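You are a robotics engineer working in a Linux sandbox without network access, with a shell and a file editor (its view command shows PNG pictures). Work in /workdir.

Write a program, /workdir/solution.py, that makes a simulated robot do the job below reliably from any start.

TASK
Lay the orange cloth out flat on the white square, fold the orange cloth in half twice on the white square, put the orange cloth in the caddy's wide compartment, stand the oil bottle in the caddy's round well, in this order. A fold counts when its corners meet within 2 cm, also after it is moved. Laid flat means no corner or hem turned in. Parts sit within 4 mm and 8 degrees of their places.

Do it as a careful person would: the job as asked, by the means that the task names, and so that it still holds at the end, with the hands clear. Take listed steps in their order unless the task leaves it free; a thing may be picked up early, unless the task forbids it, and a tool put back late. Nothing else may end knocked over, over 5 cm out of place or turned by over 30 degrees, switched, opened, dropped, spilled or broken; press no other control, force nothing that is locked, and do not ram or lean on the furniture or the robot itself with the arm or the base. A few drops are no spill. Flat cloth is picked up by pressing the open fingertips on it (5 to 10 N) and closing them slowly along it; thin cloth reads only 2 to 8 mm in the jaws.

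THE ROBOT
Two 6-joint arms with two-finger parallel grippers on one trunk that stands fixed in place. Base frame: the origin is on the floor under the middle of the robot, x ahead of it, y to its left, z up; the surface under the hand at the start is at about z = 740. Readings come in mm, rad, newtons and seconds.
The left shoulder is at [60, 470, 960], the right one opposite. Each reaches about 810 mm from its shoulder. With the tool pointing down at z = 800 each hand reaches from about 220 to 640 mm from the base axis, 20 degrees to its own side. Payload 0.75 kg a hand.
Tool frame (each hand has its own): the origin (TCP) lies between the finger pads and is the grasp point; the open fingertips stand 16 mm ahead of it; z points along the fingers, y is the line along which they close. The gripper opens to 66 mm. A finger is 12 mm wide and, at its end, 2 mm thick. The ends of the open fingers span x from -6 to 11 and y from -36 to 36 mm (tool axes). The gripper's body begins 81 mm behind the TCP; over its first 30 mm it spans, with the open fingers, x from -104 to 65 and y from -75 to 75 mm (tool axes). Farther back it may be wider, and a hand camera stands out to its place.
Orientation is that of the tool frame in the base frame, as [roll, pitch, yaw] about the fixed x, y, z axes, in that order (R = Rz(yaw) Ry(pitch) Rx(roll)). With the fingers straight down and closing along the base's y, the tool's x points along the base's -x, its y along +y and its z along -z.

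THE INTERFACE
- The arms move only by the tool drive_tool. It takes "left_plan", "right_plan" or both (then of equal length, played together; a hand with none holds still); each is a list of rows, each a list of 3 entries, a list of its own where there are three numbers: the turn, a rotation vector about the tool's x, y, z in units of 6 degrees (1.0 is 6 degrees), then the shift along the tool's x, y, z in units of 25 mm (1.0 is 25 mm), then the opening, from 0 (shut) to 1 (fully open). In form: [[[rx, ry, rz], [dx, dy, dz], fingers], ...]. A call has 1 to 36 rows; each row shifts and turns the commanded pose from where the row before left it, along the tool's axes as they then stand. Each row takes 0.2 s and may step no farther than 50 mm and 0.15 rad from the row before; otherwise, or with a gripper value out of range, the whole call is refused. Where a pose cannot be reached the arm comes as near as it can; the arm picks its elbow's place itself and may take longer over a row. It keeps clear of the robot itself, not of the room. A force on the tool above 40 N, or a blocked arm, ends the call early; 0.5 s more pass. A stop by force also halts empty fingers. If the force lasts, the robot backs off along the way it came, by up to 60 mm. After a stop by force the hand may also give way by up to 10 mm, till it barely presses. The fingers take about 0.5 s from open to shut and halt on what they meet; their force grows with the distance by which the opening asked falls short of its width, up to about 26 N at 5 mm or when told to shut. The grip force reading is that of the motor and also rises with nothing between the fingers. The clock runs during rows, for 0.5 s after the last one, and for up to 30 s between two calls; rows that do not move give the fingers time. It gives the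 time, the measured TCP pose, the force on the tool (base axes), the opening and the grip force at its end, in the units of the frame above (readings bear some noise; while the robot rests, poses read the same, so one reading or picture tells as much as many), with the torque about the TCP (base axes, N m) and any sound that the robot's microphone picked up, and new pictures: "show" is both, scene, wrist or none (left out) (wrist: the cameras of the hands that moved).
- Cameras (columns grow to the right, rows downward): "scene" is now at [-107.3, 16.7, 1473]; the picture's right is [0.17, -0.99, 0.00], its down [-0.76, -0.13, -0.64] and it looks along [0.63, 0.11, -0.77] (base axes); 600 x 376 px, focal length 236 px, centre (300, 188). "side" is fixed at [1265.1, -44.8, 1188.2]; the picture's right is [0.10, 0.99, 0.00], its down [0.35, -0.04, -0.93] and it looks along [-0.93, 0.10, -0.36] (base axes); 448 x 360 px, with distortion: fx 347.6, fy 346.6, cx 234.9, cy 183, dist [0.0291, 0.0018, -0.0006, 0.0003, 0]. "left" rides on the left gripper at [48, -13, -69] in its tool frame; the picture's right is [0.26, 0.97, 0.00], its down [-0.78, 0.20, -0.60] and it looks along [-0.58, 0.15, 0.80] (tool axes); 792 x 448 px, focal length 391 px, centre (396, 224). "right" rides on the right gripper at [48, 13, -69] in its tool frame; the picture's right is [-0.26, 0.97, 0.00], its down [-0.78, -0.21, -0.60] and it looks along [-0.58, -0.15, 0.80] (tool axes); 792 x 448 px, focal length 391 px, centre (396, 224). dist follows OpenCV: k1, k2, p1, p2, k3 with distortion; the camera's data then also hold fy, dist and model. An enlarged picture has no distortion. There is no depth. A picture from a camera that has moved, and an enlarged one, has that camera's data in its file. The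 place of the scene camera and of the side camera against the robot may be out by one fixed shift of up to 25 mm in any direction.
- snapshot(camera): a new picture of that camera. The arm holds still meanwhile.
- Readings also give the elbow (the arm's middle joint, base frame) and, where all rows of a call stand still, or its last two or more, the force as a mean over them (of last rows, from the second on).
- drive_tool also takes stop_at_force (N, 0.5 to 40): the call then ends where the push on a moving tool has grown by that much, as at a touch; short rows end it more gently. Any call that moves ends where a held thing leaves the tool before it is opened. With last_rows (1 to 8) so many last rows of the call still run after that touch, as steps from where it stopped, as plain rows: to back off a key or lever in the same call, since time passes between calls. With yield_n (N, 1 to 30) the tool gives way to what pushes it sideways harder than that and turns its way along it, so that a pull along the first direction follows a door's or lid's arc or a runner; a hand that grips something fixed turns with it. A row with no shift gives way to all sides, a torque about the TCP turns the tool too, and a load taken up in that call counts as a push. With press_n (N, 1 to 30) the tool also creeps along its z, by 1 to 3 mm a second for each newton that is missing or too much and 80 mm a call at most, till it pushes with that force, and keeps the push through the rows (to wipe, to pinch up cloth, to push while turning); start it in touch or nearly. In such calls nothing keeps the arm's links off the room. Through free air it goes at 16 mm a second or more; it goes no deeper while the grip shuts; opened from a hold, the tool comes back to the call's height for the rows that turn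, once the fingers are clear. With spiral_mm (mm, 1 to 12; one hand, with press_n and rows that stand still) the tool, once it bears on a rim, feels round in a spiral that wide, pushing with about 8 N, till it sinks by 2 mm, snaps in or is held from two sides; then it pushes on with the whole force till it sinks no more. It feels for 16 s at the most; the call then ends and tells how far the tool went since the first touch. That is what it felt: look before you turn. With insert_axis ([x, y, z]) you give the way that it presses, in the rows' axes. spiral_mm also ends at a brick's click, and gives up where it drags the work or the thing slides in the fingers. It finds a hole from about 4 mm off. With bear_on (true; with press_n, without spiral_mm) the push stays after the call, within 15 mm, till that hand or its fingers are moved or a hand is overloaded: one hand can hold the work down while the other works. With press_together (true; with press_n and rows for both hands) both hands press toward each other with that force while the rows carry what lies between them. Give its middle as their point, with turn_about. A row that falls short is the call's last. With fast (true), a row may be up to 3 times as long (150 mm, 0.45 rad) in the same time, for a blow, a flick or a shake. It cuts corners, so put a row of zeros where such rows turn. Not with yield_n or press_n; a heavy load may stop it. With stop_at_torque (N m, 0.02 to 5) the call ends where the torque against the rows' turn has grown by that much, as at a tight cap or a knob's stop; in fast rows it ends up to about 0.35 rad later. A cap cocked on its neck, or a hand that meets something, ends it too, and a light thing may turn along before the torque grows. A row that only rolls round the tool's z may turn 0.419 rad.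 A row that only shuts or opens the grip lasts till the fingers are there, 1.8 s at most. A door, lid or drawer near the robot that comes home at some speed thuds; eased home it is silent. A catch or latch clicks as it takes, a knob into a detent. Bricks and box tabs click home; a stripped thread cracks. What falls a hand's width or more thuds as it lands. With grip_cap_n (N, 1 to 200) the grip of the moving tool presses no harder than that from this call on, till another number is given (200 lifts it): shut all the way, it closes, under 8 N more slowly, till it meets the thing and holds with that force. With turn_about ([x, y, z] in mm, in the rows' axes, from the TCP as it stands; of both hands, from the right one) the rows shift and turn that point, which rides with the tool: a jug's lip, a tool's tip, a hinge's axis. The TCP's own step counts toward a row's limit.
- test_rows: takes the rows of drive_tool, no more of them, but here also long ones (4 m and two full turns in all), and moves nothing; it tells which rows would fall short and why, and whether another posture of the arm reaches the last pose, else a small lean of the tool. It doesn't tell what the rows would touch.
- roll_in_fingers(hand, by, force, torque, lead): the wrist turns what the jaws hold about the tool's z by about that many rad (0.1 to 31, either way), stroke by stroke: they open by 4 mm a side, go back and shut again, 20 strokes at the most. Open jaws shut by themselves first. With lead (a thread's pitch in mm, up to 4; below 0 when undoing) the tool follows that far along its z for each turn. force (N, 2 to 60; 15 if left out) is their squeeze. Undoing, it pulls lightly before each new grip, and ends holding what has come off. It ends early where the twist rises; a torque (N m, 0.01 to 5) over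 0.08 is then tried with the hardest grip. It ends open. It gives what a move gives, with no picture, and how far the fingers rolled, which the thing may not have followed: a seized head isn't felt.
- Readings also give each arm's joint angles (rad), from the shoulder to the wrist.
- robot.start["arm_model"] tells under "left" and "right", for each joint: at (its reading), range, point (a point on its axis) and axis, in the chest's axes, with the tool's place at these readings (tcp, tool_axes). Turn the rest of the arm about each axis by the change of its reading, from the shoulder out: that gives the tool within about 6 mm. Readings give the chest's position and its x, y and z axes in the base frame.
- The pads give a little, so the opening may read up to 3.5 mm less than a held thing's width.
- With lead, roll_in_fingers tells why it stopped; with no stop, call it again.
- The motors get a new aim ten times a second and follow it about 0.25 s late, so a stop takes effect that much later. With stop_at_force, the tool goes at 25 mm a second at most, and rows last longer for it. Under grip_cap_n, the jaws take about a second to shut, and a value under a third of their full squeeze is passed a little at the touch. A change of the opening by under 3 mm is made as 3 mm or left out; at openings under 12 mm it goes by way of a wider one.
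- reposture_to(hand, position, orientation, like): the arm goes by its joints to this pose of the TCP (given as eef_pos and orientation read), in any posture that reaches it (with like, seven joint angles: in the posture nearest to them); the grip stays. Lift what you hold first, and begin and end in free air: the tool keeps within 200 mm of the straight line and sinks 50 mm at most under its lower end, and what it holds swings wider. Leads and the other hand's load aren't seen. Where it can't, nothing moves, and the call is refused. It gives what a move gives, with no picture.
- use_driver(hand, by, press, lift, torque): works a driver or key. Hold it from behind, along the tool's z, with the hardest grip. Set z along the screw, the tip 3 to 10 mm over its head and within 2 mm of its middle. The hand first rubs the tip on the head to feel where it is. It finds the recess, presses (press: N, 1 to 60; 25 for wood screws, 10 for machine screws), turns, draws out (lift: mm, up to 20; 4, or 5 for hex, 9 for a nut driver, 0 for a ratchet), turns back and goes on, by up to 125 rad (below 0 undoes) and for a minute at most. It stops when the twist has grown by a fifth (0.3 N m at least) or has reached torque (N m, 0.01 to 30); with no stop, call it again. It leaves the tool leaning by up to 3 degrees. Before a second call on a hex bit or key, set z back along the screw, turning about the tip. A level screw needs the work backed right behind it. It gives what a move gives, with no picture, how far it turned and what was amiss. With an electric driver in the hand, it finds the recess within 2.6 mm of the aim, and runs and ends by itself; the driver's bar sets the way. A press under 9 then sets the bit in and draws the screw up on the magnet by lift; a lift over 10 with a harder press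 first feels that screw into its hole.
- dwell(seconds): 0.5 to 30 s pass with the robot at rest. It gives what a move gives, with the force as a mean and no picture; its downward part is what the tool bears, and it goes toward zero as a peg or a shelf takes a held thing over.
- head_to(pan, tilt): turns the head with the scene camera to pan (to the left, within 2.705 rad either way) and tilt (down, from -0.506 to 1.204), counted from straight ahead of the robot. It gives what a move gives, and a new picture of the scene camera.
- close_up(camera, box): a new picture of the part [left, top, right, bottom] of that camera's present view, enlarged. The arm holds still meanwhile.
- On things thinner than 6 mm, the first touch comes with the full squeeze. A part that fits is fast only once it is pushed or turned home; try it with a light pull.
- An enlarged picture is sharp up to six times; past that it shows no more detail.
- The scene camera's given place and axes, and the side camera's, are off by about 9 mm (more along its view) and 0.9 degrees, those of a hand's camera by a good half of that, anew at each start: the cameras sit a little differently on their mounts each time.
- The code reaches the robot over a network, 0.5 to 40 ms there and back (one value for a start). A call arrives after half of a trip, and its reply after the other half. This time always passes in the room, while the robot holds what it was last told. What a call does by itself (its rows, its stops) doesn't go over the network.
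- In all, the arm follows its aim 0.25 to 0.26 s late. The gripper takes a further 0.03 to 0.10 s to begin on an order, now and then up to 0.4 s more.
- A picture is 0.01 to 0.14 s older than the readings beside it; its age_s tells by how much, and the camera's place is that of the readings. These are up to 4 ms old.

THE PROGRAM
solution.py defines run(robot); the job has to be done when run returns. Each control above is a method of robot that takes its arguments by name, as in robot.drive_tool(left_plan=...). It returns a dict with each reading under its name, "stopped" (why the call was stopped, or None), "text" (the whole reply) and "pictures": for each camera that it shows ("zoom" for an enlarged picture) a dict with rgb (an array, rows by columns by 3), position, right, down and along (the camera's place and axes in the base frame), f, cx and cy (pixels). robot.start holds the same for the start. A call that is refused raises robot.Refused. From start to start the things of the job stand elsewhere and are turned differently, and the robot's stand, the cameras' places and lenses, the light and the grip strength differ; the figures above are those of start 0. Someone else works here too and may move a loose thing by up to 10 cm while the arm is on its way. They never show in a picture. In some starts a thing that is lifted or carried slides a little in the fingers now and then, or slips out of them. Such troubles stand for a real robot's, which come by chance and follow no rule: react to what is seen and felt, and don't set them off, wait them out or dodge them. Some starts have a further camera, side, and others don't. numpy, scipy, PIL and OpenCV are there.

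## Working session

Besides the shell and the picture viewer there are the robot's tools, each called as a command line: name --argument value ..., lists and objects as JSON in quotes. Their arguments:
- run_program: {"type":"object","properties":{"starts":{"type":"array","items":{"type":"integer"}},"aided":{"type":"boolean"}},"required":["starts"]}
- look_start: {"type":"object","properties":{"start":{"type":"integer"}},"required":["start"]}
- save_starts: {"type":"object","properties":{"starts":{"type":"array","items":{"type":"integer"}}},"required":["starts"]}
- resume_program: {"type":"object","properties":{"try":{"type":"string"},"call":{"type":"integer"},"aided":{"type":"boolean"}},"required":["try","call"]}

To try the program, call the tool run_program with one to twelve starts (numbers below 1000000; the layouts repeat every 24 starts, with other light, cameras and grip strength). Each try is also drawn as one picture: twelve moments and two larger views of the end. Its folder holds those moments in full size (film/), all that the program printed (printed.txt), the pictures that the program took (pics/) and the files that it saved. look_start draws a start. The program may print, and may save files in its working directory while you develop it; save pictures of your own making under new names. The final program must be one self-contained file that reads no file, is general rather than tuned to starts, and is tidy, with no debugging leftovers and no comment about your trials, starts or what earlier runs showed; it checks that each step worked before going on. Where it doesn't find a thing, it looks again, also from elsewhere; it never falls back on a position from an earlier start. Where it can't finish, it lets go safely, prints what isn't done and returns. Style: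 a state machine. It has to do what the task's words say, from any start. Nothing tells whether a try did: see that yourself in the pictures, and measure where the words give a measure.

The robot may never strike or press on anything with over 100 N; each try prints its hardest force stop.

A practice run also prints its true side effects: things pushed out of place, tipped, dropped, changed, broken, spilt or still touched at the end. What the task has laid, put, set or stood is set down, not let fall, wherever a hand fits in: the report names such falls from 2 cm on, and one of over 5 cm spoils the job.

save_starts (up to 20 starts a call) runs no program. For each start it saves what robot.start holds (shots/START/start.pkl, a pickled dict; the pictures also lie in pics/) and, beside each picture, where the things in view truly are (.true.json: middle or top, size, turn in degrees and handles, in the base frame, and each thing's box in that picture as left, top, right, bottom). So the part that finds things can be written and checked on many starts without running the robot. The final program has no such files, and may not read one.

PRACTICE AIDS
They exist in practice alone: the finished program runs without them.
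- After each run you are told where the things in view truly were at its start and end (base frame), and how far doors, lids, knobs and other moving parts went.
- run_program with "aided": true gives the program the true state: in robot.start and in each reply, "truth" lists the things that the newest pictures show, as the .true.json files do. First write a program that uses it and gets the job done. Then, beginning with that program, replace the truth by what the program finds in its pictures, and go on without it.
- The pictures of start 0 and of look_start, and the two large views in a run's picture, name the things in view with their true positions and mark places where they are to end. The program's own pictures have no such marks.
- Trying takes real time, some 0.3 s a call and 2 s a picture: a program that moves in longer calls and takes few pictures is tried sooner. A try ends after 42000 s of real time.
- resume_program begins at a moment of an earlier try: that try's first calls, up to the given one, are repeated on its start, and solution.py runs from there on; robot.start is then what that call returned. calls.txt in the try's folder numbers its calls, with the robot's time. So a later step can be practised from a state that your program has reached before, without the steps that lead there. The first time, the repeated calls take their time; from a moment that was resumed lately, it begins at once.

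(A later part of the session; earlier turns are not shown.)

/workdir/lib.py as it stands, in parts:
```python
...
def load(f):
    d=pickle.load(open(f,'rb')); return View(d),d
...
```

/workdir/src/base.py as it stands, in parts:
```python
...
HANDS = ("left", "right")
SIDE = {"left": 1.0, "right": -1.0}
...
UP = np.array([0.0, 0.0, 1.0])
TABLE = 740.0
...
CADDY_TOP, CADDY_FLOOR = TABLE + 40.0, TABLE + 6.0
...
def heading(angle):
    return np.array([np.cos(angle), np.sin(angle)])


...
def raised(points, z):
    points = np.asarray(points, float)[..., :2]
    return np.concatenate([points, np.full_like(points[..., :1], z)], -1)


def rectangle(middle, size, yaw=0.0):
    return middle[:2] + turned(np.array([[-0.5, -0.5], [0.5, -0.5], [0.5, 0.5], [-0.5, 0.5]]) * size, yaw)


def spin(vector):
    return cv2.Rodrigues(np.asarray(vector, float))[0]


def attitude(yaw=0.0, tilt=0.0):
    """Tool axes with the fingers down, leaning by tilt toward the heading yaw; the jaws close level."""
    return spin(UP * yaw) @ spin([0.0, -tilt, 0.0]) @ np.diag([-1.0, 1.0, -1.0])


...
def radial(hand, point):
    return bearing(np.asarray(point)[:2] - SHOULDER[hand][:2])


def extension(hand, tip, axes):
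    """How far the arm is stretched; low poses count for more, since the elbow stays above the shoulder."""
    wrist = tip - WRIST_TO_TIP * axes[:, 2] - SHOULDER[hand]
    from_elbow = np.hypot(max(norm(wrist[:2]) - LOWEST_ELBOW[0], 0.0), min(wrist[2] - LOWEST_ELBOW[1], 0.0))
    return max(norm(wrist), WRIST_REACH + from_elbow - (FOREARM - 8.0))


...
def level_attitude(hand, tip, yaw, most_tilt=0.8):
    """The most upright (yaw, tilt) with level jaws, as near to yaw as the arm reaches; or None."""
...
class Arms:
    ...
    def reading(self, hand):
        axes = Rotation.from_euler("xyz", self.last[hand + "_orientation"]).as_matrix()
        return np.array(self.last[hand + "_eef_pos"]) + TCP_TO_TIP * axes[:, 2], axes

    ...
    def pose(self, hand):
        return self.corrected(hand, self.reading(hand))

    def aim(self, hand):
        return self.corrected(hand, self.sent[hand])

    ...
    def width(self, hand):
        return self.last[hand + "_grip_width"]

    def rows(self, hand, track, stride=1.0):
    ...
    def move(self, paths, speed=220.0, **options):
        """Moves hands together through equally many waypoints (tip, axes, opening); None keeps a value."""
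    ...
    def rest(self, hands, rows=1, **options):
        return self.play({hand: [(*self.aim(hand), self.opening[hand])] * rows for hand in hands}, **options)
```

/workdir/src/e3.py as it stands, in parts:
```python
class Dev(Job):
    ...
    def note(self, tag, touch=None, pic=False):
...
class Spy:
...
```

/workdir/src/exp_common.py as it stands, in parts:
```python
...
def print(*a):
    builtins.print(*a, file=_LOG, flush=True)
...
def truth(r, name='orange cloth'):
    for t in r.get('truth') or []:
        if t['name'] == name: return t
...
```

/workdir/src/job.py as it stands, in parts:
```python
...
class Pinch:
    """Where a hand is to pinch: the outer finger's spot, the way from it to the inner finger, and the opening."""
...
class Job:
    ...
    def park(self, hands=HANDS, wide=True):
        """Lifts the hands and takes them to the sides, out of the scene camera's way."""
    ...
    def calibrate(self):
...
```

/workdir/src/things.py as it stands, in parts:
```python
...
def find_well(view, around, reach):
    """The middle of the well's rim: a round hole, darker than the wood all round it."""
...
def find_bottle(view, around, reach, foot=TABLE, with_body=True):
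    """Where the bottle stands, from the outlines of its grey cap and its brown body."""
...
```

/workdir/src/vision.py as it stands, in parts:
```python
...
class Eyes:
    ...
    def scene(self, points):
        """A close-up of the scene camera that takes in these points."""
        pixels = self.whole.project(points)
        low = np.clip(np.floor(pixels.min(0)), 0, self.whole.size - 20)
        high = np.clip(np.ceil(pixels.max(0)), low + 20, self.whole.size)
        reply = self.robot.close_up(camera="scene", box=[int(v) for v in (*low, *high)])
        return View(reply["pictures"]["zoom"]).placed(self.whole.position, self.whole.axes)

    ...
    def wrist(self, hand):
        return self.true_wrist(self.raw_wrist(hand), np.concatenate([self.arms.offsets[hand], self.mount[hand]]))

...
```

View /workdir/pics/m.png

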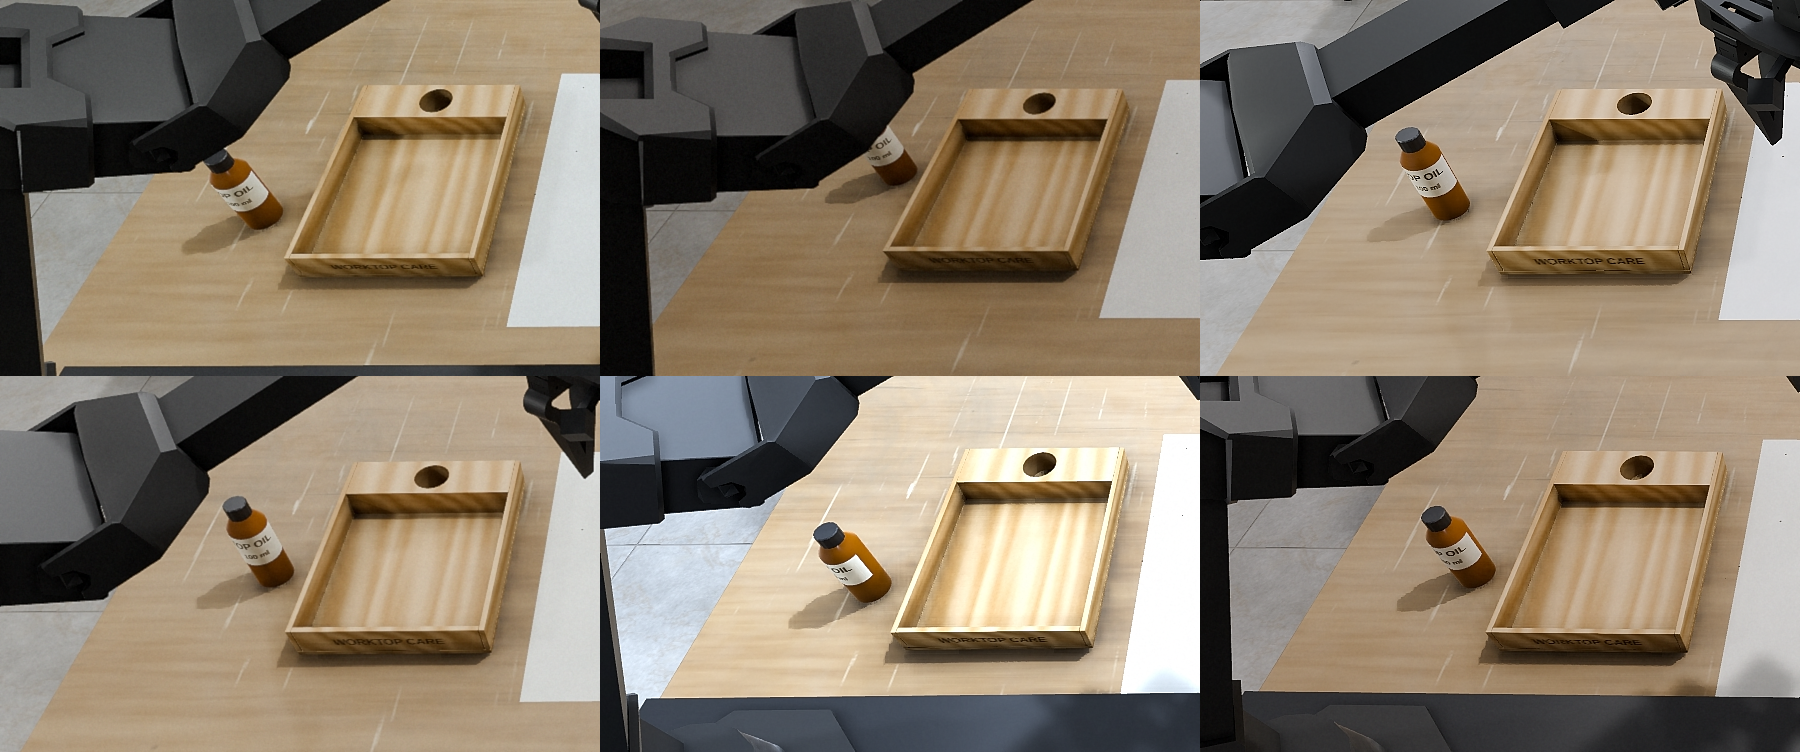

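```bash
cd /workdir; cat > build.sh <<'E'
#!/bin/sh
cd /workdir; cat src/base.py src/vision.py src/cloth.py src/things.py src/job.py src/exp_common.py src/e3.py "$@" > solution.py; python3 -m py_compile solution.py
E
cat > src/r7.py <<'E'
JL = []
def logplay(A):
    play = A.play
    def p(tracks, **o):
        r = play(tracks, **o)
        JL.append(dict(t=A.last['time_s'], ok=r, moved=list(tracks), tag=getattr(A, 'tag', ''), tracks={h: [(a, b) for a, b, c in t] for h, t in tracks.items()}, **{h: dict(sent=A.sent[h], read=A.reading(h), F=np.array(A.last[h + '_contact_force']), T=np.array(A.last[h + '_wrist_torque']), q=A.last[h + '_joint angles']) for h in HANDS}))
        return r
    A.play = p
def savev(J, tag, v, **k):
    pickle.dump(dict(rgb=v.rgb.astype(np.uint8), position=v.position, right=v.axes[:, 0], down=v.axes[:, 1], along=v.axes[:, 2], f=v.f, cx=v.centre[0] + .5, cy=v.centre[1] + .5, square=J.square, dS=J.dS, truth=J.robot.seen.get('truth'), hands={h: (*J.arms.pose(h), J.arms.width(h)) for h in HANDS}, **k), open(f'{tag}.pkl', 'wb'))
def steer(A, goals, tol=1.2, tries=4):
    for _ in range(tries):
        e = {h: g - A.pose(h)[0] for h, g in goals.items()}
        print('   steer', e)
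        if max(map(norm, e.values())) < tol: return
        A.move({h: [(A.aim(h)[0] + e[h],)] for h in goals})
def query(J, P):
    A = J.arms; plans = {}
    for h in HANDS:
        tr = [(P[h][0] + [0, SIDE[h] * 160, 110], P[h][1], 50), (P[h][0], P[h][1], 50)]
        plans[h + '_plan'] = A.rows(h, tr, 100.0)[0]
    r = J.robot.r.test_rows(**plans)
    return r['text'].replace('\n', ' ')[:260]
def tb(J):
    t = truth(J.robot.seen, 'brown oil bottle')
    return None if not t else (np.array(t['centre']) + np.r_[J.dS, 0] - np.r_[J.square + [101.5, 330], 0], t['tilt'])

def run(robot):
    J = Dev(Spy(robot)); logplay(J.arms); A = J.arms
    print('cal', J.calibrate()); S = J.square
    J.dS = S - np.array(truth(robot.start, 'white square')['top'][:2]); print('dS', J.dS)
    J.park()
    if S[0] > 580:
        for xf, gap in ((548, 126), (535, 115), (520, 110)):
            for yf, rollf, tn, yn in ((0, 0, .75, 0), (0, 0, .6, 0), (0, 0, .95, 0), (0, 0, -.6, np.pi - .05), (0, 0, -.7, np.pi - .05), (-.35, 0, .7, .35), (-.2, 0, .75, 0), (0, 0, .75, .3), (.2, 0, .75, 0), (0, 0, .75, -.2), (0, .3, .7, 0), (0, .5, .7, 0), (0, .5, .5, 0)):
                pf = np.array([xf, 48, 748.]); ax = lambda t: spin([-rollf, 0, 0]) @ attitude(yf, t)
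                tf = next(t for t in np.arange(0, .9, .01) if extension('left', pf, ax(t)) < 585)
                print('Q', xf, gap, 'yf', yf, 'roll', rollf, 'tf %.2f' % tf, 'tn', tn, 'yn %.1f' % yn, query(J, dict(left=(pf, ax(tf)), right=(pf - [gap, 0, 0], attitude(yn, tn)))))
    for x, yaw in ((max(S[0] - 40, 420), np.pi / 2), (max(S[0] - 170, 330), 0.0)):
        P = [Pinch(h, np.array([x, np.clip(0, S[1] - 30, S[1] + 30) + SIDE[h] * 138]), heading(yaw + np.pi / 2)) for h in HANDS]
        touch = {p.hand: p.touch() for p in P}; A.tag = 'pinch'
        A.move({p.hand: [(touch[p.hand] + 100 * UP, p.axes, 46), (touch[p.hand] + 12 * UP,)] for p in P}); J.note('over', touch)
        for dz in (6, 0, -4, -8, -12):
            A.move({h: [(touch[h] + dz * UP,)] for h in HANDS}, speed=45); J.note(f'dz{dz}', touch)
        A.move({h: [(None, None, 13.), (None, None, 0.), (None,)] for h in HANDS}); J.note('shut', touch)
        A.move({h: [(touch[h] + 100 * UP,)] for h in HANDS})
    A.tag = 'bottle'
    A.move({'left': [(np.array([340, 470, 1010.]), attitude(), 66), (np.array([290, 610, 1030.]), attitude(.5))], 'right': [(np.array([340, -470, 1010.]), attitude()), (None,)]})
    v = J.eyes.scene(raised(rectangle(S + [0, 420], (480, 520)), 780)); savev(J, 'b_scene', v)
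    W = find_well(v, S + [100, 330], 140); B = find_bottle(v, S + [0, 480], 190); print('scene', W - S, B - S, tb(J))
    tilt = max(0.2, level_attitude('left', raised(W + 12 * heading(radial('left', W)), 870), radial('left', W))[1]); print('tilt', tilt)
    def look(P, back, z):
        yaw = radial('left', P)
        A.move({'left': [(raised(A.aim('left')[0], max(A.aim('left')[0][2], 900)),), (raised(P - back * heading(yaw), 900), attitude(yaw, tilt), 66), (raised(P - back * heading(yaw), z),)]}); A.rest(['left'], show='wrist')
        return J.eyes.wrist('left')
    v = look(W, 38, 858); savev(J, 'b_well', v); W = find_well(v, W, 25); print('wrist well', W - S)
    v = look(B, 12, 888); savev(J, 'b_cap', v); B = find_bottle(v, B, 40, with_body=False); print('wrist cap', B - S, tb(J))
    out = heading(radial('left', B)); grip = raised(B + 2 * out, 800)
    A.move({'left': [(grip + 45 * UP - 8 * raised(out, 0),), (grip,)]}, speed=120); steer(A, {'left': grip}, 2.0, 2)
    A.move({'left': [(None, None, 46.), (None, None, 0.), (None,), (None,)]}); J.note('grip', ['left'])
    tip, axes = A.pose('left'); off = (B - tip[:2]) @ out; height = tip[2] - TABLE; print('off', off, height)
    yaw = radial('left', W); goal = raised(W - off * heading(yaw), CADDY_TOP + height)
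    A.move({'left': [(raised(A.aim('left')[0], goal[2] + 25),), (goal + 25 * UP, attitude(yaw, tilt))]}, speed=150)
    A.move({'left': [(goal + 8 * UP + A.aim('left')[0] - A.pose('left')[0],)]}, speed=60); steer(A, {'left': goal + 6 * UP})
    v = J.eyes.scene(np.vstack([raised(rectangle(W, 110), 780), raised(rectangle(W, 60), 890)])); savev(J, 'b_hover', v); print('HOVER', tb(J), A.pose('left')[0] - goal)
    A.rest(['left'], 2, press_n=8, spiral_mm=6, insert_axis=(A.sent['left'][1].T @ -UP).tolist()); print(A.last['text'][:500].split('left_eef')[0]); J.note('spiral', {'left': goal})
    v = J.eyes.scene(np.vstack([raised(rectangle(W, 110), 780), raised(rectangle(W, 60), 890)])); savev(J, 'b_in', v); print('IN', tb(J), A.pose('left')[0] - goal)
    print([l for l in A.last['text'].split('\n') if 'eef' not in l and 'joint' not in l][:8])
    A.sent['left'] = A.reading('left')
    A.move({'left': [(None, None, 66.), (None,), (None,), (raised(A.aim('left')[0], 900),)]}, speed=120)
    v = J.eyes.scene(np.vstack([raised(rectangle(W, 110), 780), raised(rectangle(W, 60), 890)])); savev(J, 'b_end', v); print('END', tb(J), A.last['time_s'])
    pickle.dump(JL, open('joints.pkl', 'wb'))
E
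./build.sh src/r7.py; python3 - <<'E'
import pickle
d=pickle.load(open('/workdir/shots/0/start.pkl','rb')); print(d.keys()); print(d['arm_model']['left'])
E
```

```text
dict_keys(['stopped', 'text', 'time_s', 'left_eef_pos', 'left_orientation', 'left_contact_force', 'left_wrist_torque', 'left_grip_width', 'left_grip_force', 'left_joint angles', 'left_elbow', 'right_eef_pos', 'right_orientation', 'right_contact_force', 'right_wrist_torque', 'right_grip_width', 'right_grip_force', 'right_joint angles', 'right_elbow', 'chest position', 'chest axes', 'head pan, tilt', 'pictures', 'arm_model'])
{'at': [0.87458, 0.11414, 0.0, 1.31982, 0.00035, 1.72247, 0.87144], 'range': [[-3.05433, 3.05433], [-1.81514, 1.22173], [0.0, 0.0], [0.03491, 3.10669], [-3.05433, 3.05433], [-1.8326, 2.19911], [-3.05433, 3.05433]], 'point': [[60.0, 470.0, -48.0], [60.0, 470.0, 0.0], [60.0, 470.0, 0.0], [119.9, 398.4, 291.3], [246.9, 246.4, 318.5], [310.5, 170.4, 332.2], [309.4, 171.5, 227.4]], 'axis': [[0.0, 0.0, -1.0], [0.7672, 0.6414, 0.0], [0.0, 0.0, 0.0], [0.7672, 0.6414, 0.0], [-0.6354, 0.7601, -0.1364], [0.7673, 0.6413, -0.0004], [0.0099, -0.0112, 0.9999]], 'slides': [False, False, False, False, False, False, False], 'tcp': [308.6, 172.6, 132.4], 'tool_axes': [[-1.0, 0.0024, 0.0091], [0.0025, 0.9999, 0.0112], [-0.0091, 0.0112, -0.9999]]}
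```

run_program --starts '[0,2,4,5,8,10,11,12,13,15,17,21]' --aided true

```text
start 0: the program ran to its end; ended at 80 s after 49 calls; force stops 1, the hardest at 40 N; side effects: none; picture: runs/012_start0/film.png
truly, at the start (base frame, mm): orange cloth middle [434.0, -340.0, 761.0], its own corners [[487.0, -353.0, 741.0], [456.0, -250.0, 741.0], [454.0, -362.0, 773.0], [384.0, -446.0, 742.0]], 22% lying open; white square top [450.0, 60.0, 740.0], turned -90.0 degrees; caddy's wide compartment top [425.0, 390.0, 746.0], turned -90.0 degrees; brown oil bottle middle [402.0, 564.0, 797.0], turned -81.0 degrees; wooden care caddy middle [450.0, 390.0, 760.0], turned -90.0 degrees
truly, at the end (base frame, mm): orange cloth middle [434.0, -340.0, 761.0], its own corners [[487.0, -353.0, 741.0], [456.0, -250.0, 741.0], [454.0, -362.0, 773.0], [384.0, -446.0, 742.0]], 22% lying open; white square top [450.0, 60.0, 740.0], turned -90.0 degrees; caddy's wide compartment top [430.0, 391.0, 746.0], turned -90.0 degrees; brown oil bottle middle [556.0, 391.0, 803.0], turned -106.0 degrees; wooden care caddy middle [455.0, 391.0, 760.0], turned -90.0 degrees

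start 2: the program ran to its end; ended at 78 s after 49 calls; force stops 1, the hardest at 40 N; side effects: none; picture: runs/012_start2/film.png
truly, at the start (base frame, mm): orange cloth middle [557.0, -337.0, 762.0], its own corners [[597.0, -345.0, 741.0], [550.0, -238.0, 741.0], [620.0, -320.0, 768.0], [531.0, -443.0, 741.0]], 19% lying open; white square top [550.0, 60.0, 740.0], turned -90.0 degrees; caddy's wide compartment top [525.0, 390.0, 746.0], turned -90.0 degrees; brown oil bottle middle [515.0, 556.0, 797.0], turned -88.0 degrees
truly, at the end (base frame, mm): orange cloth middle [557.0, -337.0, 762.0], its own corners [[597.0, -345.0, 741.0], [550.0, -238.0, 741.0], [620.0, -320.0, 768.0], [531.0, -443.0, 741.0]], 19% lying open; white square top [550.0, 60.0, 740.0], turned -90.0 degrees; caddy's wide compartment top [525.0, 390.0, 746.0], turned -90.0 degrees; brown oil bottle middle [575.0, 380.0, 780.0], turned -72.0 degrees; wooden care caddy middle [550.0, 390.0, 760.0], turned -90.0 degrees

start 4: the program ran to its end; ended at 76 s after 45 calls; force stops 1, the hardest at 41 N; side effects: none; picture: runs/012_start4/film.png
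truly, at the start (base frame, mm): orange cloth middle [479.0, -332.0, 763.0], its own corners [[532.0, -323.0, 741.0], [464.0, -260.0, 741.0], [529.0, -320.0, 780.0], [444.0, -459.0, 741.0]], 20% lying open; white square top [450.0, 10.0, 740.0], turned -90.0 degrees; caddy's wide compartment top [425.0, 340.0, 746.0], turned -90.0 degrees; brown oil bottle middle [432.0, 479.0, 797.0], turned -87.0 degrees; wooden care caddy middle [450.0, 340.0, 760.0], turned -90.0 degrees
truly, at the end (base frame, mm): orange cloth middle [479.0, -332.0, 763.0], its own corners [[532.0, -323.0, 741.0], [464.0, -260.0, 741.0], [529.0, -320.0, 780.0], [444.0, -459.0, 741.0]], 20% lying open; white square top [450.0, 10.0, 740.0], turned -90.0 degrees; caddy's wide compartment top [425.0, 340.0, 746.0], turned -90.0 degrees; brown oil bottle middle [532.0, 347.0, 824.0], turned -104.0 degrees; wooden care caddy middle [450.0, 340.0, 760.0], turned -90.0 degrees

start 5: the program ran to its end; ended at 77 s after 47 calls; force stops 2, the hardest at 40 N; side effects: none; picture: runs/012_start5/film.png
truly, at the start (base frame, mm): orange cloth middle [519.0, -290.0, 761.0], its own corners [[554.0, -300.0, 741.0], [524.0, -194.0, 744.0], [572.0, -290.0, 769.0], [472.0, -413.0, 741.0]], 21% lying open; white square top [500.0, 110.0, 740.0], turned -90.0 degrees; caddy's wide compartment top [475.0, 440.0, 746.0], turned -90.0 degrees; brown oil bottle middle [514.0, 602.0, 797.0], turned -68.0 degrees; wooden care caddy middle [500.0, 440.0, 760.0], turned -90.0 degrees
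truly, at the end (base frame, mm): orange cloth middle [519.0, -290.0, 761.0], its own corners [[554.0, -300.0, 741.0], [524.0, -194.0, 744.0], [572.0, -290.0, 769.0], [472.0, -413.0, 741.0]], 21% lying open; white square top [500.0, 110.0, 740.0], turned -90.0 degrees; caddy's wide compartment top [475.0, 440.0, 746.0], turned -90.0 degrees; brown oil bottle middle [483.0, 399.0, 766.0], turned 53.0 degrees; wooden care caddy middle [500.0, 440.0, 760.0], turned -90.0 degrees

start 8: the program ran to its end; ended at 80 s after 49 calls; force stops 2, the hardest at 40 N; side effects: none; picture: runs/012_start8/film.png
truly, at the start (base frame, mm): orange cloth middle [425.0, -413.0, 761.0], its own corners [[472.0, -408.0, 741.0], [423.0, -323.0, 741.0], [482.0, -367.0, 764.0], [349.0, -492.0, 742.0]], 20% lying open; white square top [400.0, 10.0, 740.0], turned -90.0 degrees; caddy's wide compartment top [375.0, 340.0, 746.0], turned -90.0 degrees; brown oil bottle middle [348.0, 506.0, 797.0], turned -120.0 degrees; wooden care caddy middle [400.0, 340.0, 760.0], turned -90.0 degrees
truly, at the end (base frame, mm): orange cloth middle [425.0, -413.0, 761.0], its own corners [[472.0, -408.0, 741.0], [423.0, -323.0, 741.0], [482.0, -367.0, 764.0], [349.0, -492.0, 742.0]], 20% lying open; white square top [400.0, 10.0, 740.0], turned -90.0 degrees; caddy's wide compartment top [372.0, 338.0, 746.0], turned -90.0 degrees; brown oil bottle middle [499.0, 337.0, 803.0], turned -141.0 degrees; wooden care caddy middle [397.0, 338.0, 760.0], turned -90.0 degrees

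start 10: the program ran to its end; ended at 78 s after 88 calls; force stops 1, the hardest at 40 N; side effects: none; picture: runs/012_start10/film.png
truly, at the start (base frame, mm): orange cloth middle [535.0, -362.0, 762.0], its own corners [[576.0, -358.0, 741.0], [517.0, -273.0, 741.0], [608.0, -326.0, 783.0], [471.0, -487.0, 741.0]], 22% lying open; white square top [600.0, 10.0, 740.0], turned -90.0 degrees; caddy's wide compartment top [575.0, 340.0, 746.0], turned -90.0 degrees; brown oil bottle middle [597.0, 520.0, 797.0], turned -93.0 degrees
truly, at the end (base frame, mm): orange cloth middle [535.0, -362.0, 762.0], its own corners [[576.0, -358.0, 741.0], [517.0, -273.0, 741.0], [608.0, -326.0, 783.0], [471.0, -487.0, 741.0]], 22% lying open; white square top [600.0, 10.0, 740.0], turned -90.0 degrees; caddy's wide compartment top [575.0, 340.0, 746.0], turned -90.0 degrees; brown oil bottle middle [598.0, 280.0, 766.0], turned 71.0 degrees; wooden care caddy middle [600.0, 340.0, 760.0], turned -90.0 degrees

start 11: the program ran to its end; ended at 78 s after 51 calls; force stops 2, the hardest at 43 N; side effects: none; picture: runs/012_start11/film.png
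truly, at the start (base frame, mm): orange cloth middle [500.0, -407.0, 759.0], its own corners [[553.0, -402.0, 741.0], [499.0, -300.0, 741.0], [449.0, -411.0, 776.0], [479.0, -518.0, 741.0]], 26% lying open; white square top [500.0, -90.0, 740.0], turned -90.0 degrees; caddy's wide compartment top [475.0, 240.0, 746.0], turned -90.0 degrees; brown oil bottle middle [464.0, 423.0, 797.0], turned -123.0 degrees
truly, at the end (base frame, mm): orange cloth middle [500.0, -407.0, 759.0], its own corners [[553.0, -402.0, 741.0], [499.0, -300.0, 741.0], [449.0, -411.0, 776.0], [479.0, -518.0, 741.0]], 26% lying open; white square top [500.0, -90.0, 740.0], turned -90.0 degrees; caddy's wide compartment top [479.0, 250.0, 746.0], turned -86.0 degrees; brown oil bottle middle [470.0, 407.0, 797.0], turned -131.0 degrees; wooden care caddy middle [504.0, 252.0, 760.0], turned -86.0 degrees

start 12: the program ran to its end; ended at 79 s after 89 calls; force stops 1, the hardest at 40 N; side effects: none; picture: runs/012_start12/film.png
truly, at the start (base frame, mm): orange cloth middle [587.0, -316.0, 760.0], its own corners [[631.0, -327.0, 741.0], [594.0, -217.0, 741.0], [642.0, -306.0, 763.0], [489.0, -402.0, 741.0]], 22% lying open; white square top [600.0, 10.0, 740.0], turned -90.0 degrees; caddy's wide compartment top [575.0, 340.0, 746.0], turned -90.0 degrees; brown oil bottle middle [567.0, 528.0, 797.0], turned -84.0 degrees
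truly, at the end (base frame, mm): orange cloth middle [587.0, -316.0, 760.0], its own corners [[631.0, -327.0, 741.0], [594.0, -217.0, 741.0], [642.0, -306.0, 763.0], [489.0, -402.0, 741.0]], 22% lying open; white square top [600.0, 10.0, 740.0], turned -90.0 degrees; caddy's wide compartment top [581.0, 241.0, 746.0], turned -104.0 degrees; brown oil bottle middle [698.0, 339.0, 797.0], turned -91.0 degrees; wooden care caddy middle [605.0, 235.0, 760.0], turned -104.0 degrees

start 13: the program ran to its end; ended at 77 s after 48 calls; force stops 0; side effects: none; picture: runs/012_start13/film.png
truly, at the start (base frame, mm): orange cloth middle [493.0, -355.0, 760.0], its own corners [[526.0, -351.0, 741.0], [468.0, -251.0, 741.0], [531.0, -281.0, 757.0], [457.0, -427.0, 773.0]], 24% lying open; white square top [550.0, 10.0, 740.0], turned -90.0 degrees; caddy's wide compartment top [525.0, 340.0, 746.0], turned -90.0 degrees; brown oil bottle middle [532.0, 502.0, 797.0], turned -74.0 degrees; wooden care caddy middle [550.0, 340.0, 760.0], turned -90.0 degrees
truly, at the end (base frame, mm): orange cloth middle [493.0, -355.0, 760.0], its own corners [[526.0, -351.0, 741.0], [468.0, -251.0, 741.0], [531.0, -281.0, 757.0], [457.0, -427.0, 773.0]], 24% lying open; white square top [550.0, 10.0, 740.0], turned -90.0 degrees; caddy's wide compartment top [525.0, 340.0, 746.0], turned -90.0 degrees; brown oil bottle middle [553.0, 299.0, 766.0], turned 89.0 degrees; wooden care caddy middle [550.0, 340.0, 760.0], turned -90.0 degrees

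start 15: the program ran to its end; ended at 63 s after 46 calls; force stops 1, the hardest at 42 N; side effects: none; picture: runs/012_start15/film.png
truly, at the start (base frame, mm): orange cloth middle [441.0, -340.0, 759.0], its own corners [[483.0, -342.0, 741.0], [428.0, -242.0, 741.0], [504.0, -328.0, 779.0], [363.0, -446.0, 741.0]], 21% lying open; white square top [400.0, 10.0, 740.0], turned -90.0 degrees; caddy's wide compartment top [375.0, 340.0, 746.0], turned -90.0 degrees; brown oil bottle middle [386.0, 507.0, 797.0], turned -117.0 degrees; wooden care caddy middle [400.0, 340.0, 760.0], turned -90.0 degrees
truly, at the end (base frame, mm): orange cloth middle [441.0, -340.0, 759.0], its own corners [[483.0, -342.0, 741.0], [428.0, -242.0, 741.0], [504.0, -328.0, 779.0], [363.0, -446.0, 741.0]], 21% lying open; white square top [400.0, 10.0, 740.0], turned -90.0 degrees; caddy's wide compartment top [377.0, 340.0, 746.0], turned -90.0 degrees; brown oil bottle middle [504.0, 340.0, 803.0], turned -141.0 degrees; wooden care caddy middle [402.0, 340.0, 760.0], turned -90.0 degrees

start 17: the program ran to its end; ended at 65 s after 47 calls; force stops 1, the hardest at 44 N; side effects: none; picture: runs/012_start17/film.png
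truly, at the start (base frame, mm): orange cloth middle [538.0, -324.0, 764.0], its own corners [[587.0, -335.0, 741.0], [550.0, -237.0, 742.0], [578.0, -316.0, 785.0], [541.0, -432.0, 741.0]], 20% lying open; white square top [500.0, 10.0, 740.0], turned -90.0 degrees; caddy's wide compartment top [475.0, 340.0, 746.0], turned -90.0 degrees; brown oil bottle middle [453.0, 524.0, 797.0], turned -104.0 degrees
truly, at the end (base frame, mm): orange cloth middle [538.0, -324.0, 764.0], its own corners [[587.0, -335.0, 741.0], [550.0, -237.0, 742.0], [578.0, -316.0, 785.0], [541.0, -432.0, 741.0]], 20% lying open; white square top [500.0, 10.0, 740.0], turned -90.0 degrees; caddy's wide compartment top [476.0, 340.0, 746.0], turned -90.0 degrees; brown oil bottle middle [602.0, 340.0, 803.0], turned -125.0 degrees; wooden care caddy middle [501.0, 340.0, 760.0], turned -90.0 degrees

start 21: the program ran to its end; ended at 81 s after 50 calls; force stops 0; side effects: none; picture: runs/012_start21/film.png
truly, at the start (base frame, mm): orange cloth middle [429.0, -349.0, 761.0], its own corners [[471.0, -359.0, 741.0], [425.0, -254.0, 741.0], [488.0, -318.0, 756.0], [384.0, -457.0, 743.0]], 19% lying open; white square top [400.0, 10.0, 740.0], turned -90.0 degrees; caddy's wide compartment top [375.0, 340.0, 746.0], turned -90.0 degrees; brown oil bottle middle [368.0, 504.0, 797.0], turned -94.0 degrees; wooden care caddy middle [400.0, 340.0, 760.0], turned -90.0 degrees
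truly, at the end (base frame, mm): orange cloth middle [429.0, -349.0, 761.0], its own corners [[471.0, -359.0, 741.0], [425.0, -254.0, 741.0], [488.0, -318.0, 756.0], [384.0, -457.0, 743.0]], 19% lying open; white square top [400.0, 10.0, 740.0], turned -90.0 degrees; caddy's wide compartment top [381.0, 340.0, 746.0], turned -89.0 degrees; brown oil bottle middle [507.0, 340.0, 803.0], turned -116.0 degrees; wooden care caddy middle [406.0, 340.0, 760.0], turned -89.0 degrees
```

```bash
cd /workdir; for s in 0 2 4 5 8 10 11 12 13 15 17 21; do echo == $s; sed -n '/^scene/,$p' runs/012_start$s/log.txt | grep -vE "^\[|^$|time_s|steer" | cut -c1-260; done
```

```text
== 0
scene [ 97.6 331.2] [-56.7 500.1] (array([-149.5,  174. ,  797. ]), 0)
tilt 0.2
wrist well [ 98.  330.9]
wrist cap [-54.1 502.6] (array([-149.5,  174. ,  797. ]), 0)
grip     t=50.9 real=136 | l at[402.4 565.  798.2] lag[ 0.8 -3.9 -0.2] F[-0.9 -0.8  3.5] w37.8
off -1.252597025630898 58.20704936921379
HOVER (array([ -0.5,   1. , 841. ]), 0) [-0.6  0.9  3.7]
spiral   t=77.2 real=233 | l at[558.3 395.5 803.3] lag[  4.    0.1 -41.8] F[-0.5  0.   9. ] w37.6 off[  4.3   1.  -34.9]
IN (array([  4.5,   1. , 803. ]), 0) [  4.3   1.  -34.9]
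END (array([  4.5,   1. , 803. ]), 0) 79.6
== 2
scene [100.5 330.7] [-37.9 493.3] (array([-136.5,  166. ,  797. ]), 0)
tilt 0.2
wrist well [ 99.5 330.4]
wrist cap [-38.  494.2] (array([-136.5,  166. ,  797. ]), 0)
grip     t=51.6 real=136 | l at[508.5 555.4 797.9] lag[-1.5 -5.4 -2.3] F[-5.8 -1.3  1.6] w37.4
off -0.5196383643812305 57.89636174025463
HOVER (array([  1.5,   1. , 846. ]), 0) [0.5 0.7 8.6]
spiral   t=76.2 real=215 | l at[649.5 393.2 835.2] lag[  0.6  -1.6 -14.3] F[ 0.7 -0.1  9.3] w37.1 off[ 3.6  1.1 -2.7]
IN (array([  4.5,   1. , 837. ]), 6) [ 3.6  1.1 -2.7]
END (array([-76.5, -10. , 780. ]), 114) 78.2
== 4
scene [101.3 329.9] [-19.1 467.5] (array([-119.5,  139. ,  797. ]), 0)
tilt 0.2
wrist well [102.2 328.5]
wrist cap [-17.6 467.4] (array([-119.5,  139. ,  797. ]), 0)
grip     t=50.7 real=126 | l at[436.  474.8 800.6] lag[-0.3 -1.4  0.6] F[-0.   0.5  5.5] w37.6
off -1.6597747131828484 60.62310454438875
HOVER (array([  2.5,   1. , 843. ]), 1) [1.  0.4 5.6]
spiral   t=72.7 real=209 | l at[558.8 333.2 839.4] lag[ -2.1  -0.5 -10.3] F[-0.4  0.4  9.6] w37.4 off[ 3.  -3.6 -1.2]
IN (array([  4.5,  -3. , 837. ]), 1) [ 3.  -3.6 -1.2]
END (array([-19.5,   7. , 824. ]), 27) 75.9
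== 5
scene [103.5 329.6] [ 14.  488.3] (array([-87.5, 162. , 797. ]), 0)
tilt 0.2
wrist well [102.5 328.1]
wrist cap [ 15.9 489.6] (array([-87.5, 162. , 797. ]), 0)
grip     t=53.3 real=140 | l at[510.  601.1 798.9] lag[-2.4 -4.  -3.3] F[-6.2 -1.9  2.2] w37.5
off -1.829947854432979 58.91226427814945
HOVER (array([  0.5,   0. , 844. ]), 1) [ 1.  -0.3  6.3]
spiral   t=75.2 real=222 | l at[599.4 437.  836.6] lag[ -3.2  -4.1 -12.2] F[ 0.1 -0.1  9.5] w37.5 off[ 2.5 -1.2 -2.3]
IN (array([  2.5,  -1. , 836. ]), 6) [ 2.5 -1.2 -2.3]
END (array([-118.5,  -41. ,  766. ]), 90) 77.2
== 8
scene [101.9 329.4] [-50.8 497. ] (array([-153.5,  166. ,  797. ]), 0)
tilt 0.2
wrist well [101.3 331.6]
wrist cap [-52.6 496.1] (array([-153.5,  166. ,  797. ]), 0)
grip     t=51.1 real=132 | l at[352.  502.1 798. ] lag[ 0.9 -4.   0.4] F[ 1.3 -0.3  4.9] w37.3
off -1.6092822494335817 57.96859107280466
HOVER (array([  0.5,   0. , 842. ]), 2) [0.1 0.3 4.2]
spiral   t=77.6 real=229 | l at[501.4 335.2 802.3] lag[ -5.6  -4.4 -41.9] F[0.3 0.7 9.1] w37.0 off[ -4.3  -3.  -35.7]
IN (array([ -3.5,  -3. , 803. ]), 1) [ -4.3  -3.  -35.7]
END (array([ -2.5,  -3. , 803. ]), 0) 80.0
== 10
scene [101.  329.9] [ -4.  510.3] (array([-104.5,  180. ,  797. ]), 0)
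tilt 0.46
wrist well [102.6 328.4]
wrist cap [ -1.8 508.8] (array([-104.5,  180. ,  797. ]), 0)
grip     t=51.3 real=155 | l at[601.3 518.8 799.5] lag[-2.  -0.9 -0.5] F[-6.8 -0.5  2.2] w37.4
off -2.976936799928239 59.462661405685026
HOVER (array([ -1.5,   1. , 841. ]), 1) [-2.6  0.8  3.3]
spiral   t=76.4 real=267 | l at[711.3 338.1 838.1] lag[  3.1  -0.3 -21.4] F[ 2.6 -0.4  9.2] w37.4 off[ 5.6  0.3 -1.4]
IN (array([  6.5,   0. , 837. ]), 5) [ 5.6  0.3 -1.4]
END (array([-103.5,  -60. ,  766. ]), 90) 78.4
== 11
scene [101.4 330.1] [-38.6 511.3] (array([-137.5,  183. ,  797. ]), 0)
tilt 0.2
wrist well [102.7 329.1]
wrist cap [-34.1 512.4] (array([-137.5,  183. ,  797. ]), 0)
grip     t=50.8 real=141 | l at[466.5 421.2 798.5] lag[ 0.4 -4.7  1.6] F[ 0.6 -0.1  3.4] w37.4
off -1.2103015283604939 58.51908495683995
  STOP drive_tool stopped in row 6 (left hand): the held thing left the tool; the commanded pose is now the measured one []
HOVER (array([-131.5,  167. ,  797. ]), 0) [ 0.7 -1.   9.9]
spiral   t=70.9 real=187 | l at[605.8 234.9 769.6] lag[  1.9   0.  -77.4] F[-0.5  0.2  3.4] w0.0 off[  2.6  -2.4 -68.9]
IN (array([-131.5,  167. ,  797. ]), 0) [  2.6  -2.4 -68.9]
END (array([-131.5,  167. ,  797. ]), 0) 78.1
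== 12
scene [104.2 329. ] [-29.9 517.8] (array([-134.5,  188. ,  797. ]), 0)
tilt 0.46
wrist well [103.4 329.6]
wrist cap [-31.4 518.8] (array([-134.5,  188. ,  797. ]), 0)
grip     t=51.9 real=166 | l at[568.  521.7 799.2] lag[-2.5 -2.3 -0.2] F[-7.2 -0.8  1.9] w38.0
off -2.5324251243117013 59.22739925357905
  STOP drive_tool stopped in row 5 (left hand): the held thing left the tool; the commanded pose is now the measured one []
HOVER (array([ -2.5,   0. , 798. ]), 4) [-1.3 -2.5  6. ]
spiral   t=76.8 real=272 | l at[704.6 330.  843.2] lag[8.  6.4 0.5] F[2.9 0.8 9.5] w22.8 off[ 1.9 -2.7  3.9]
IN (array([ -3.5,  -2. , 797. ]), 0) [ 1.9 -2.7  3.9]
END (array([ -3.5,  -1. , 797. ]), 0) 78.7
== 13
scene [102.3 329.6] [-18.9 491.4] (array([-119.5,  162. ,  797. ]), 0)
tilt 0.24
wrist well [103.1 328.7]
wrist cap [-15.4 491.6] (array([-119.5,  162. ,  797. ]), 0)
grip     t=50.3 real=143 | l at[534.6 498.4 799.5] lag[-0.8 -1.1 -0.5] F[-4.8  0.1  2.6] w37.3
off -1.1683682189526912 59.50629975888705
HOVER (array([  1.5,   1. , 849. ]), 1) [ 1.   0.3 11.8]
spiral   t=75.2 real=237 | l at[659.5 335.6 837.5] lag[  1.1  -3.1 -21.1] F[ 1.6 -0.4  9.4] w37.3 off[ 6.5 -0.6 -2. ]
IN (array([  6.5,   0. , 837. ]), 3) [ 6.5 -0.6 -2. ]
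END (array([-98.5, -41. , 766. ]), 90) 77.2
== 15
scene [102.9 329.2] [-13.2 495. ] (array([-115.5,  167. ,  797. ]), 0)
tilt 0.2
wrist well [101.5 328.6]
wrist cap [-13.5 496.3] (array([-115.5,  167. ,  797. ]), 0)
grip     t=50.8 real=141 | l at[394.6 503.3 797.9] lag[ 1.9 -3.3  0.7] F[-0.1 -0.5  3.2] w37.2
off -1.6319641319064147 57.90186974437256
HOVER (array([  0.5,   1. , 844. ]), 1) [0.  0.4 6.2]
  STOP drive_tool stopped in row 2 (left hand): it sank and bears again, or is held from two sides; the commanded pose is now the measured one []
spiral   t=60.3 real=173 | l at[514.8 335.4 803.6] lag[0. 0. 0.] F[-2.   0.2  6.2] w37.2 off[  5.4  -1.  -34.3]
IN (array([  4.5,  -1. , 804. ]), 3) [  5.4  -1.  -34.3]
END (array([  2.5,   0. , 803. ]), 0) 62.7
== 17
scene [ 99.6 330.3] [-52.5 511.8] (array([-148.5,  184. ,  797. ]), 0)
tilt 0.2
wrist well [ 99.5 328.5]
wrist cap [-49.9 511.3] (array([-148.5,  184. ,  797. ]), 0)
grip     t=53.1 real=155 | l at[452.6 528.4 798.1] lag[-4.2 -3.3 -3.3] F[-4.1 -0.9  1.7] w38.1
off -0.6867701360583311 58.09856219848302
HOVER (array([ -0.5,  -1. , 844. ]), 1) [-0.4 -0.2  6.4]
  STOP drive_tool stopped in row 2 (left hand): it sank and bears again, or is held from two sides; the commanded pose is now the measured one []
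spiral   t=62.5 real=186 | l at[606.6 343.4 804.8] lag[0. 0. 0.] F[-0.5  0.1  5.6] w37.8 off[  4.5  -1.  -33.3]
IN (array([  3.5,  -1. , 804. ]), 3) [  4.5  -1.  -33.3]
END (array([  0.5,   0. , 803. ]), 0) 64.7
== 21
scene [100.6 330.1] [-35.  492.4] (array([-133.5,  164. ,  797. ]), 0)
tilt 0.2
wrist well [ 99.8 329.5]
wrist cap [-35.3 493.2] (array([-133.5,  164. ,  797. ]), 0)
grip     t=51.9 real=150 | l at[364.  506.7 798.6] lag[ 1.5 -4.7  0.7] F[ 0.6 -0.3  3.1] w37.4
off -0.23544075258109462 58.550674238384204
HOVER (array([ -0.5,   1. , 838. ]), 1) [-1.9  0.3  1.7]
spiral   t=78.3 real=253 | l at[504.  341.9 804.4] lag[  4.6  -3.3 -39.8] F[0.1 0.1 9.5] w37.4 off[  4.8  -0.3 -34.2]
IN (array([  5.5,   0. , 803. ]), 0) [  4.8  -0.3 -34.2]
END (array([  5.5,   0. , 803. ]), 0) 80.5
```

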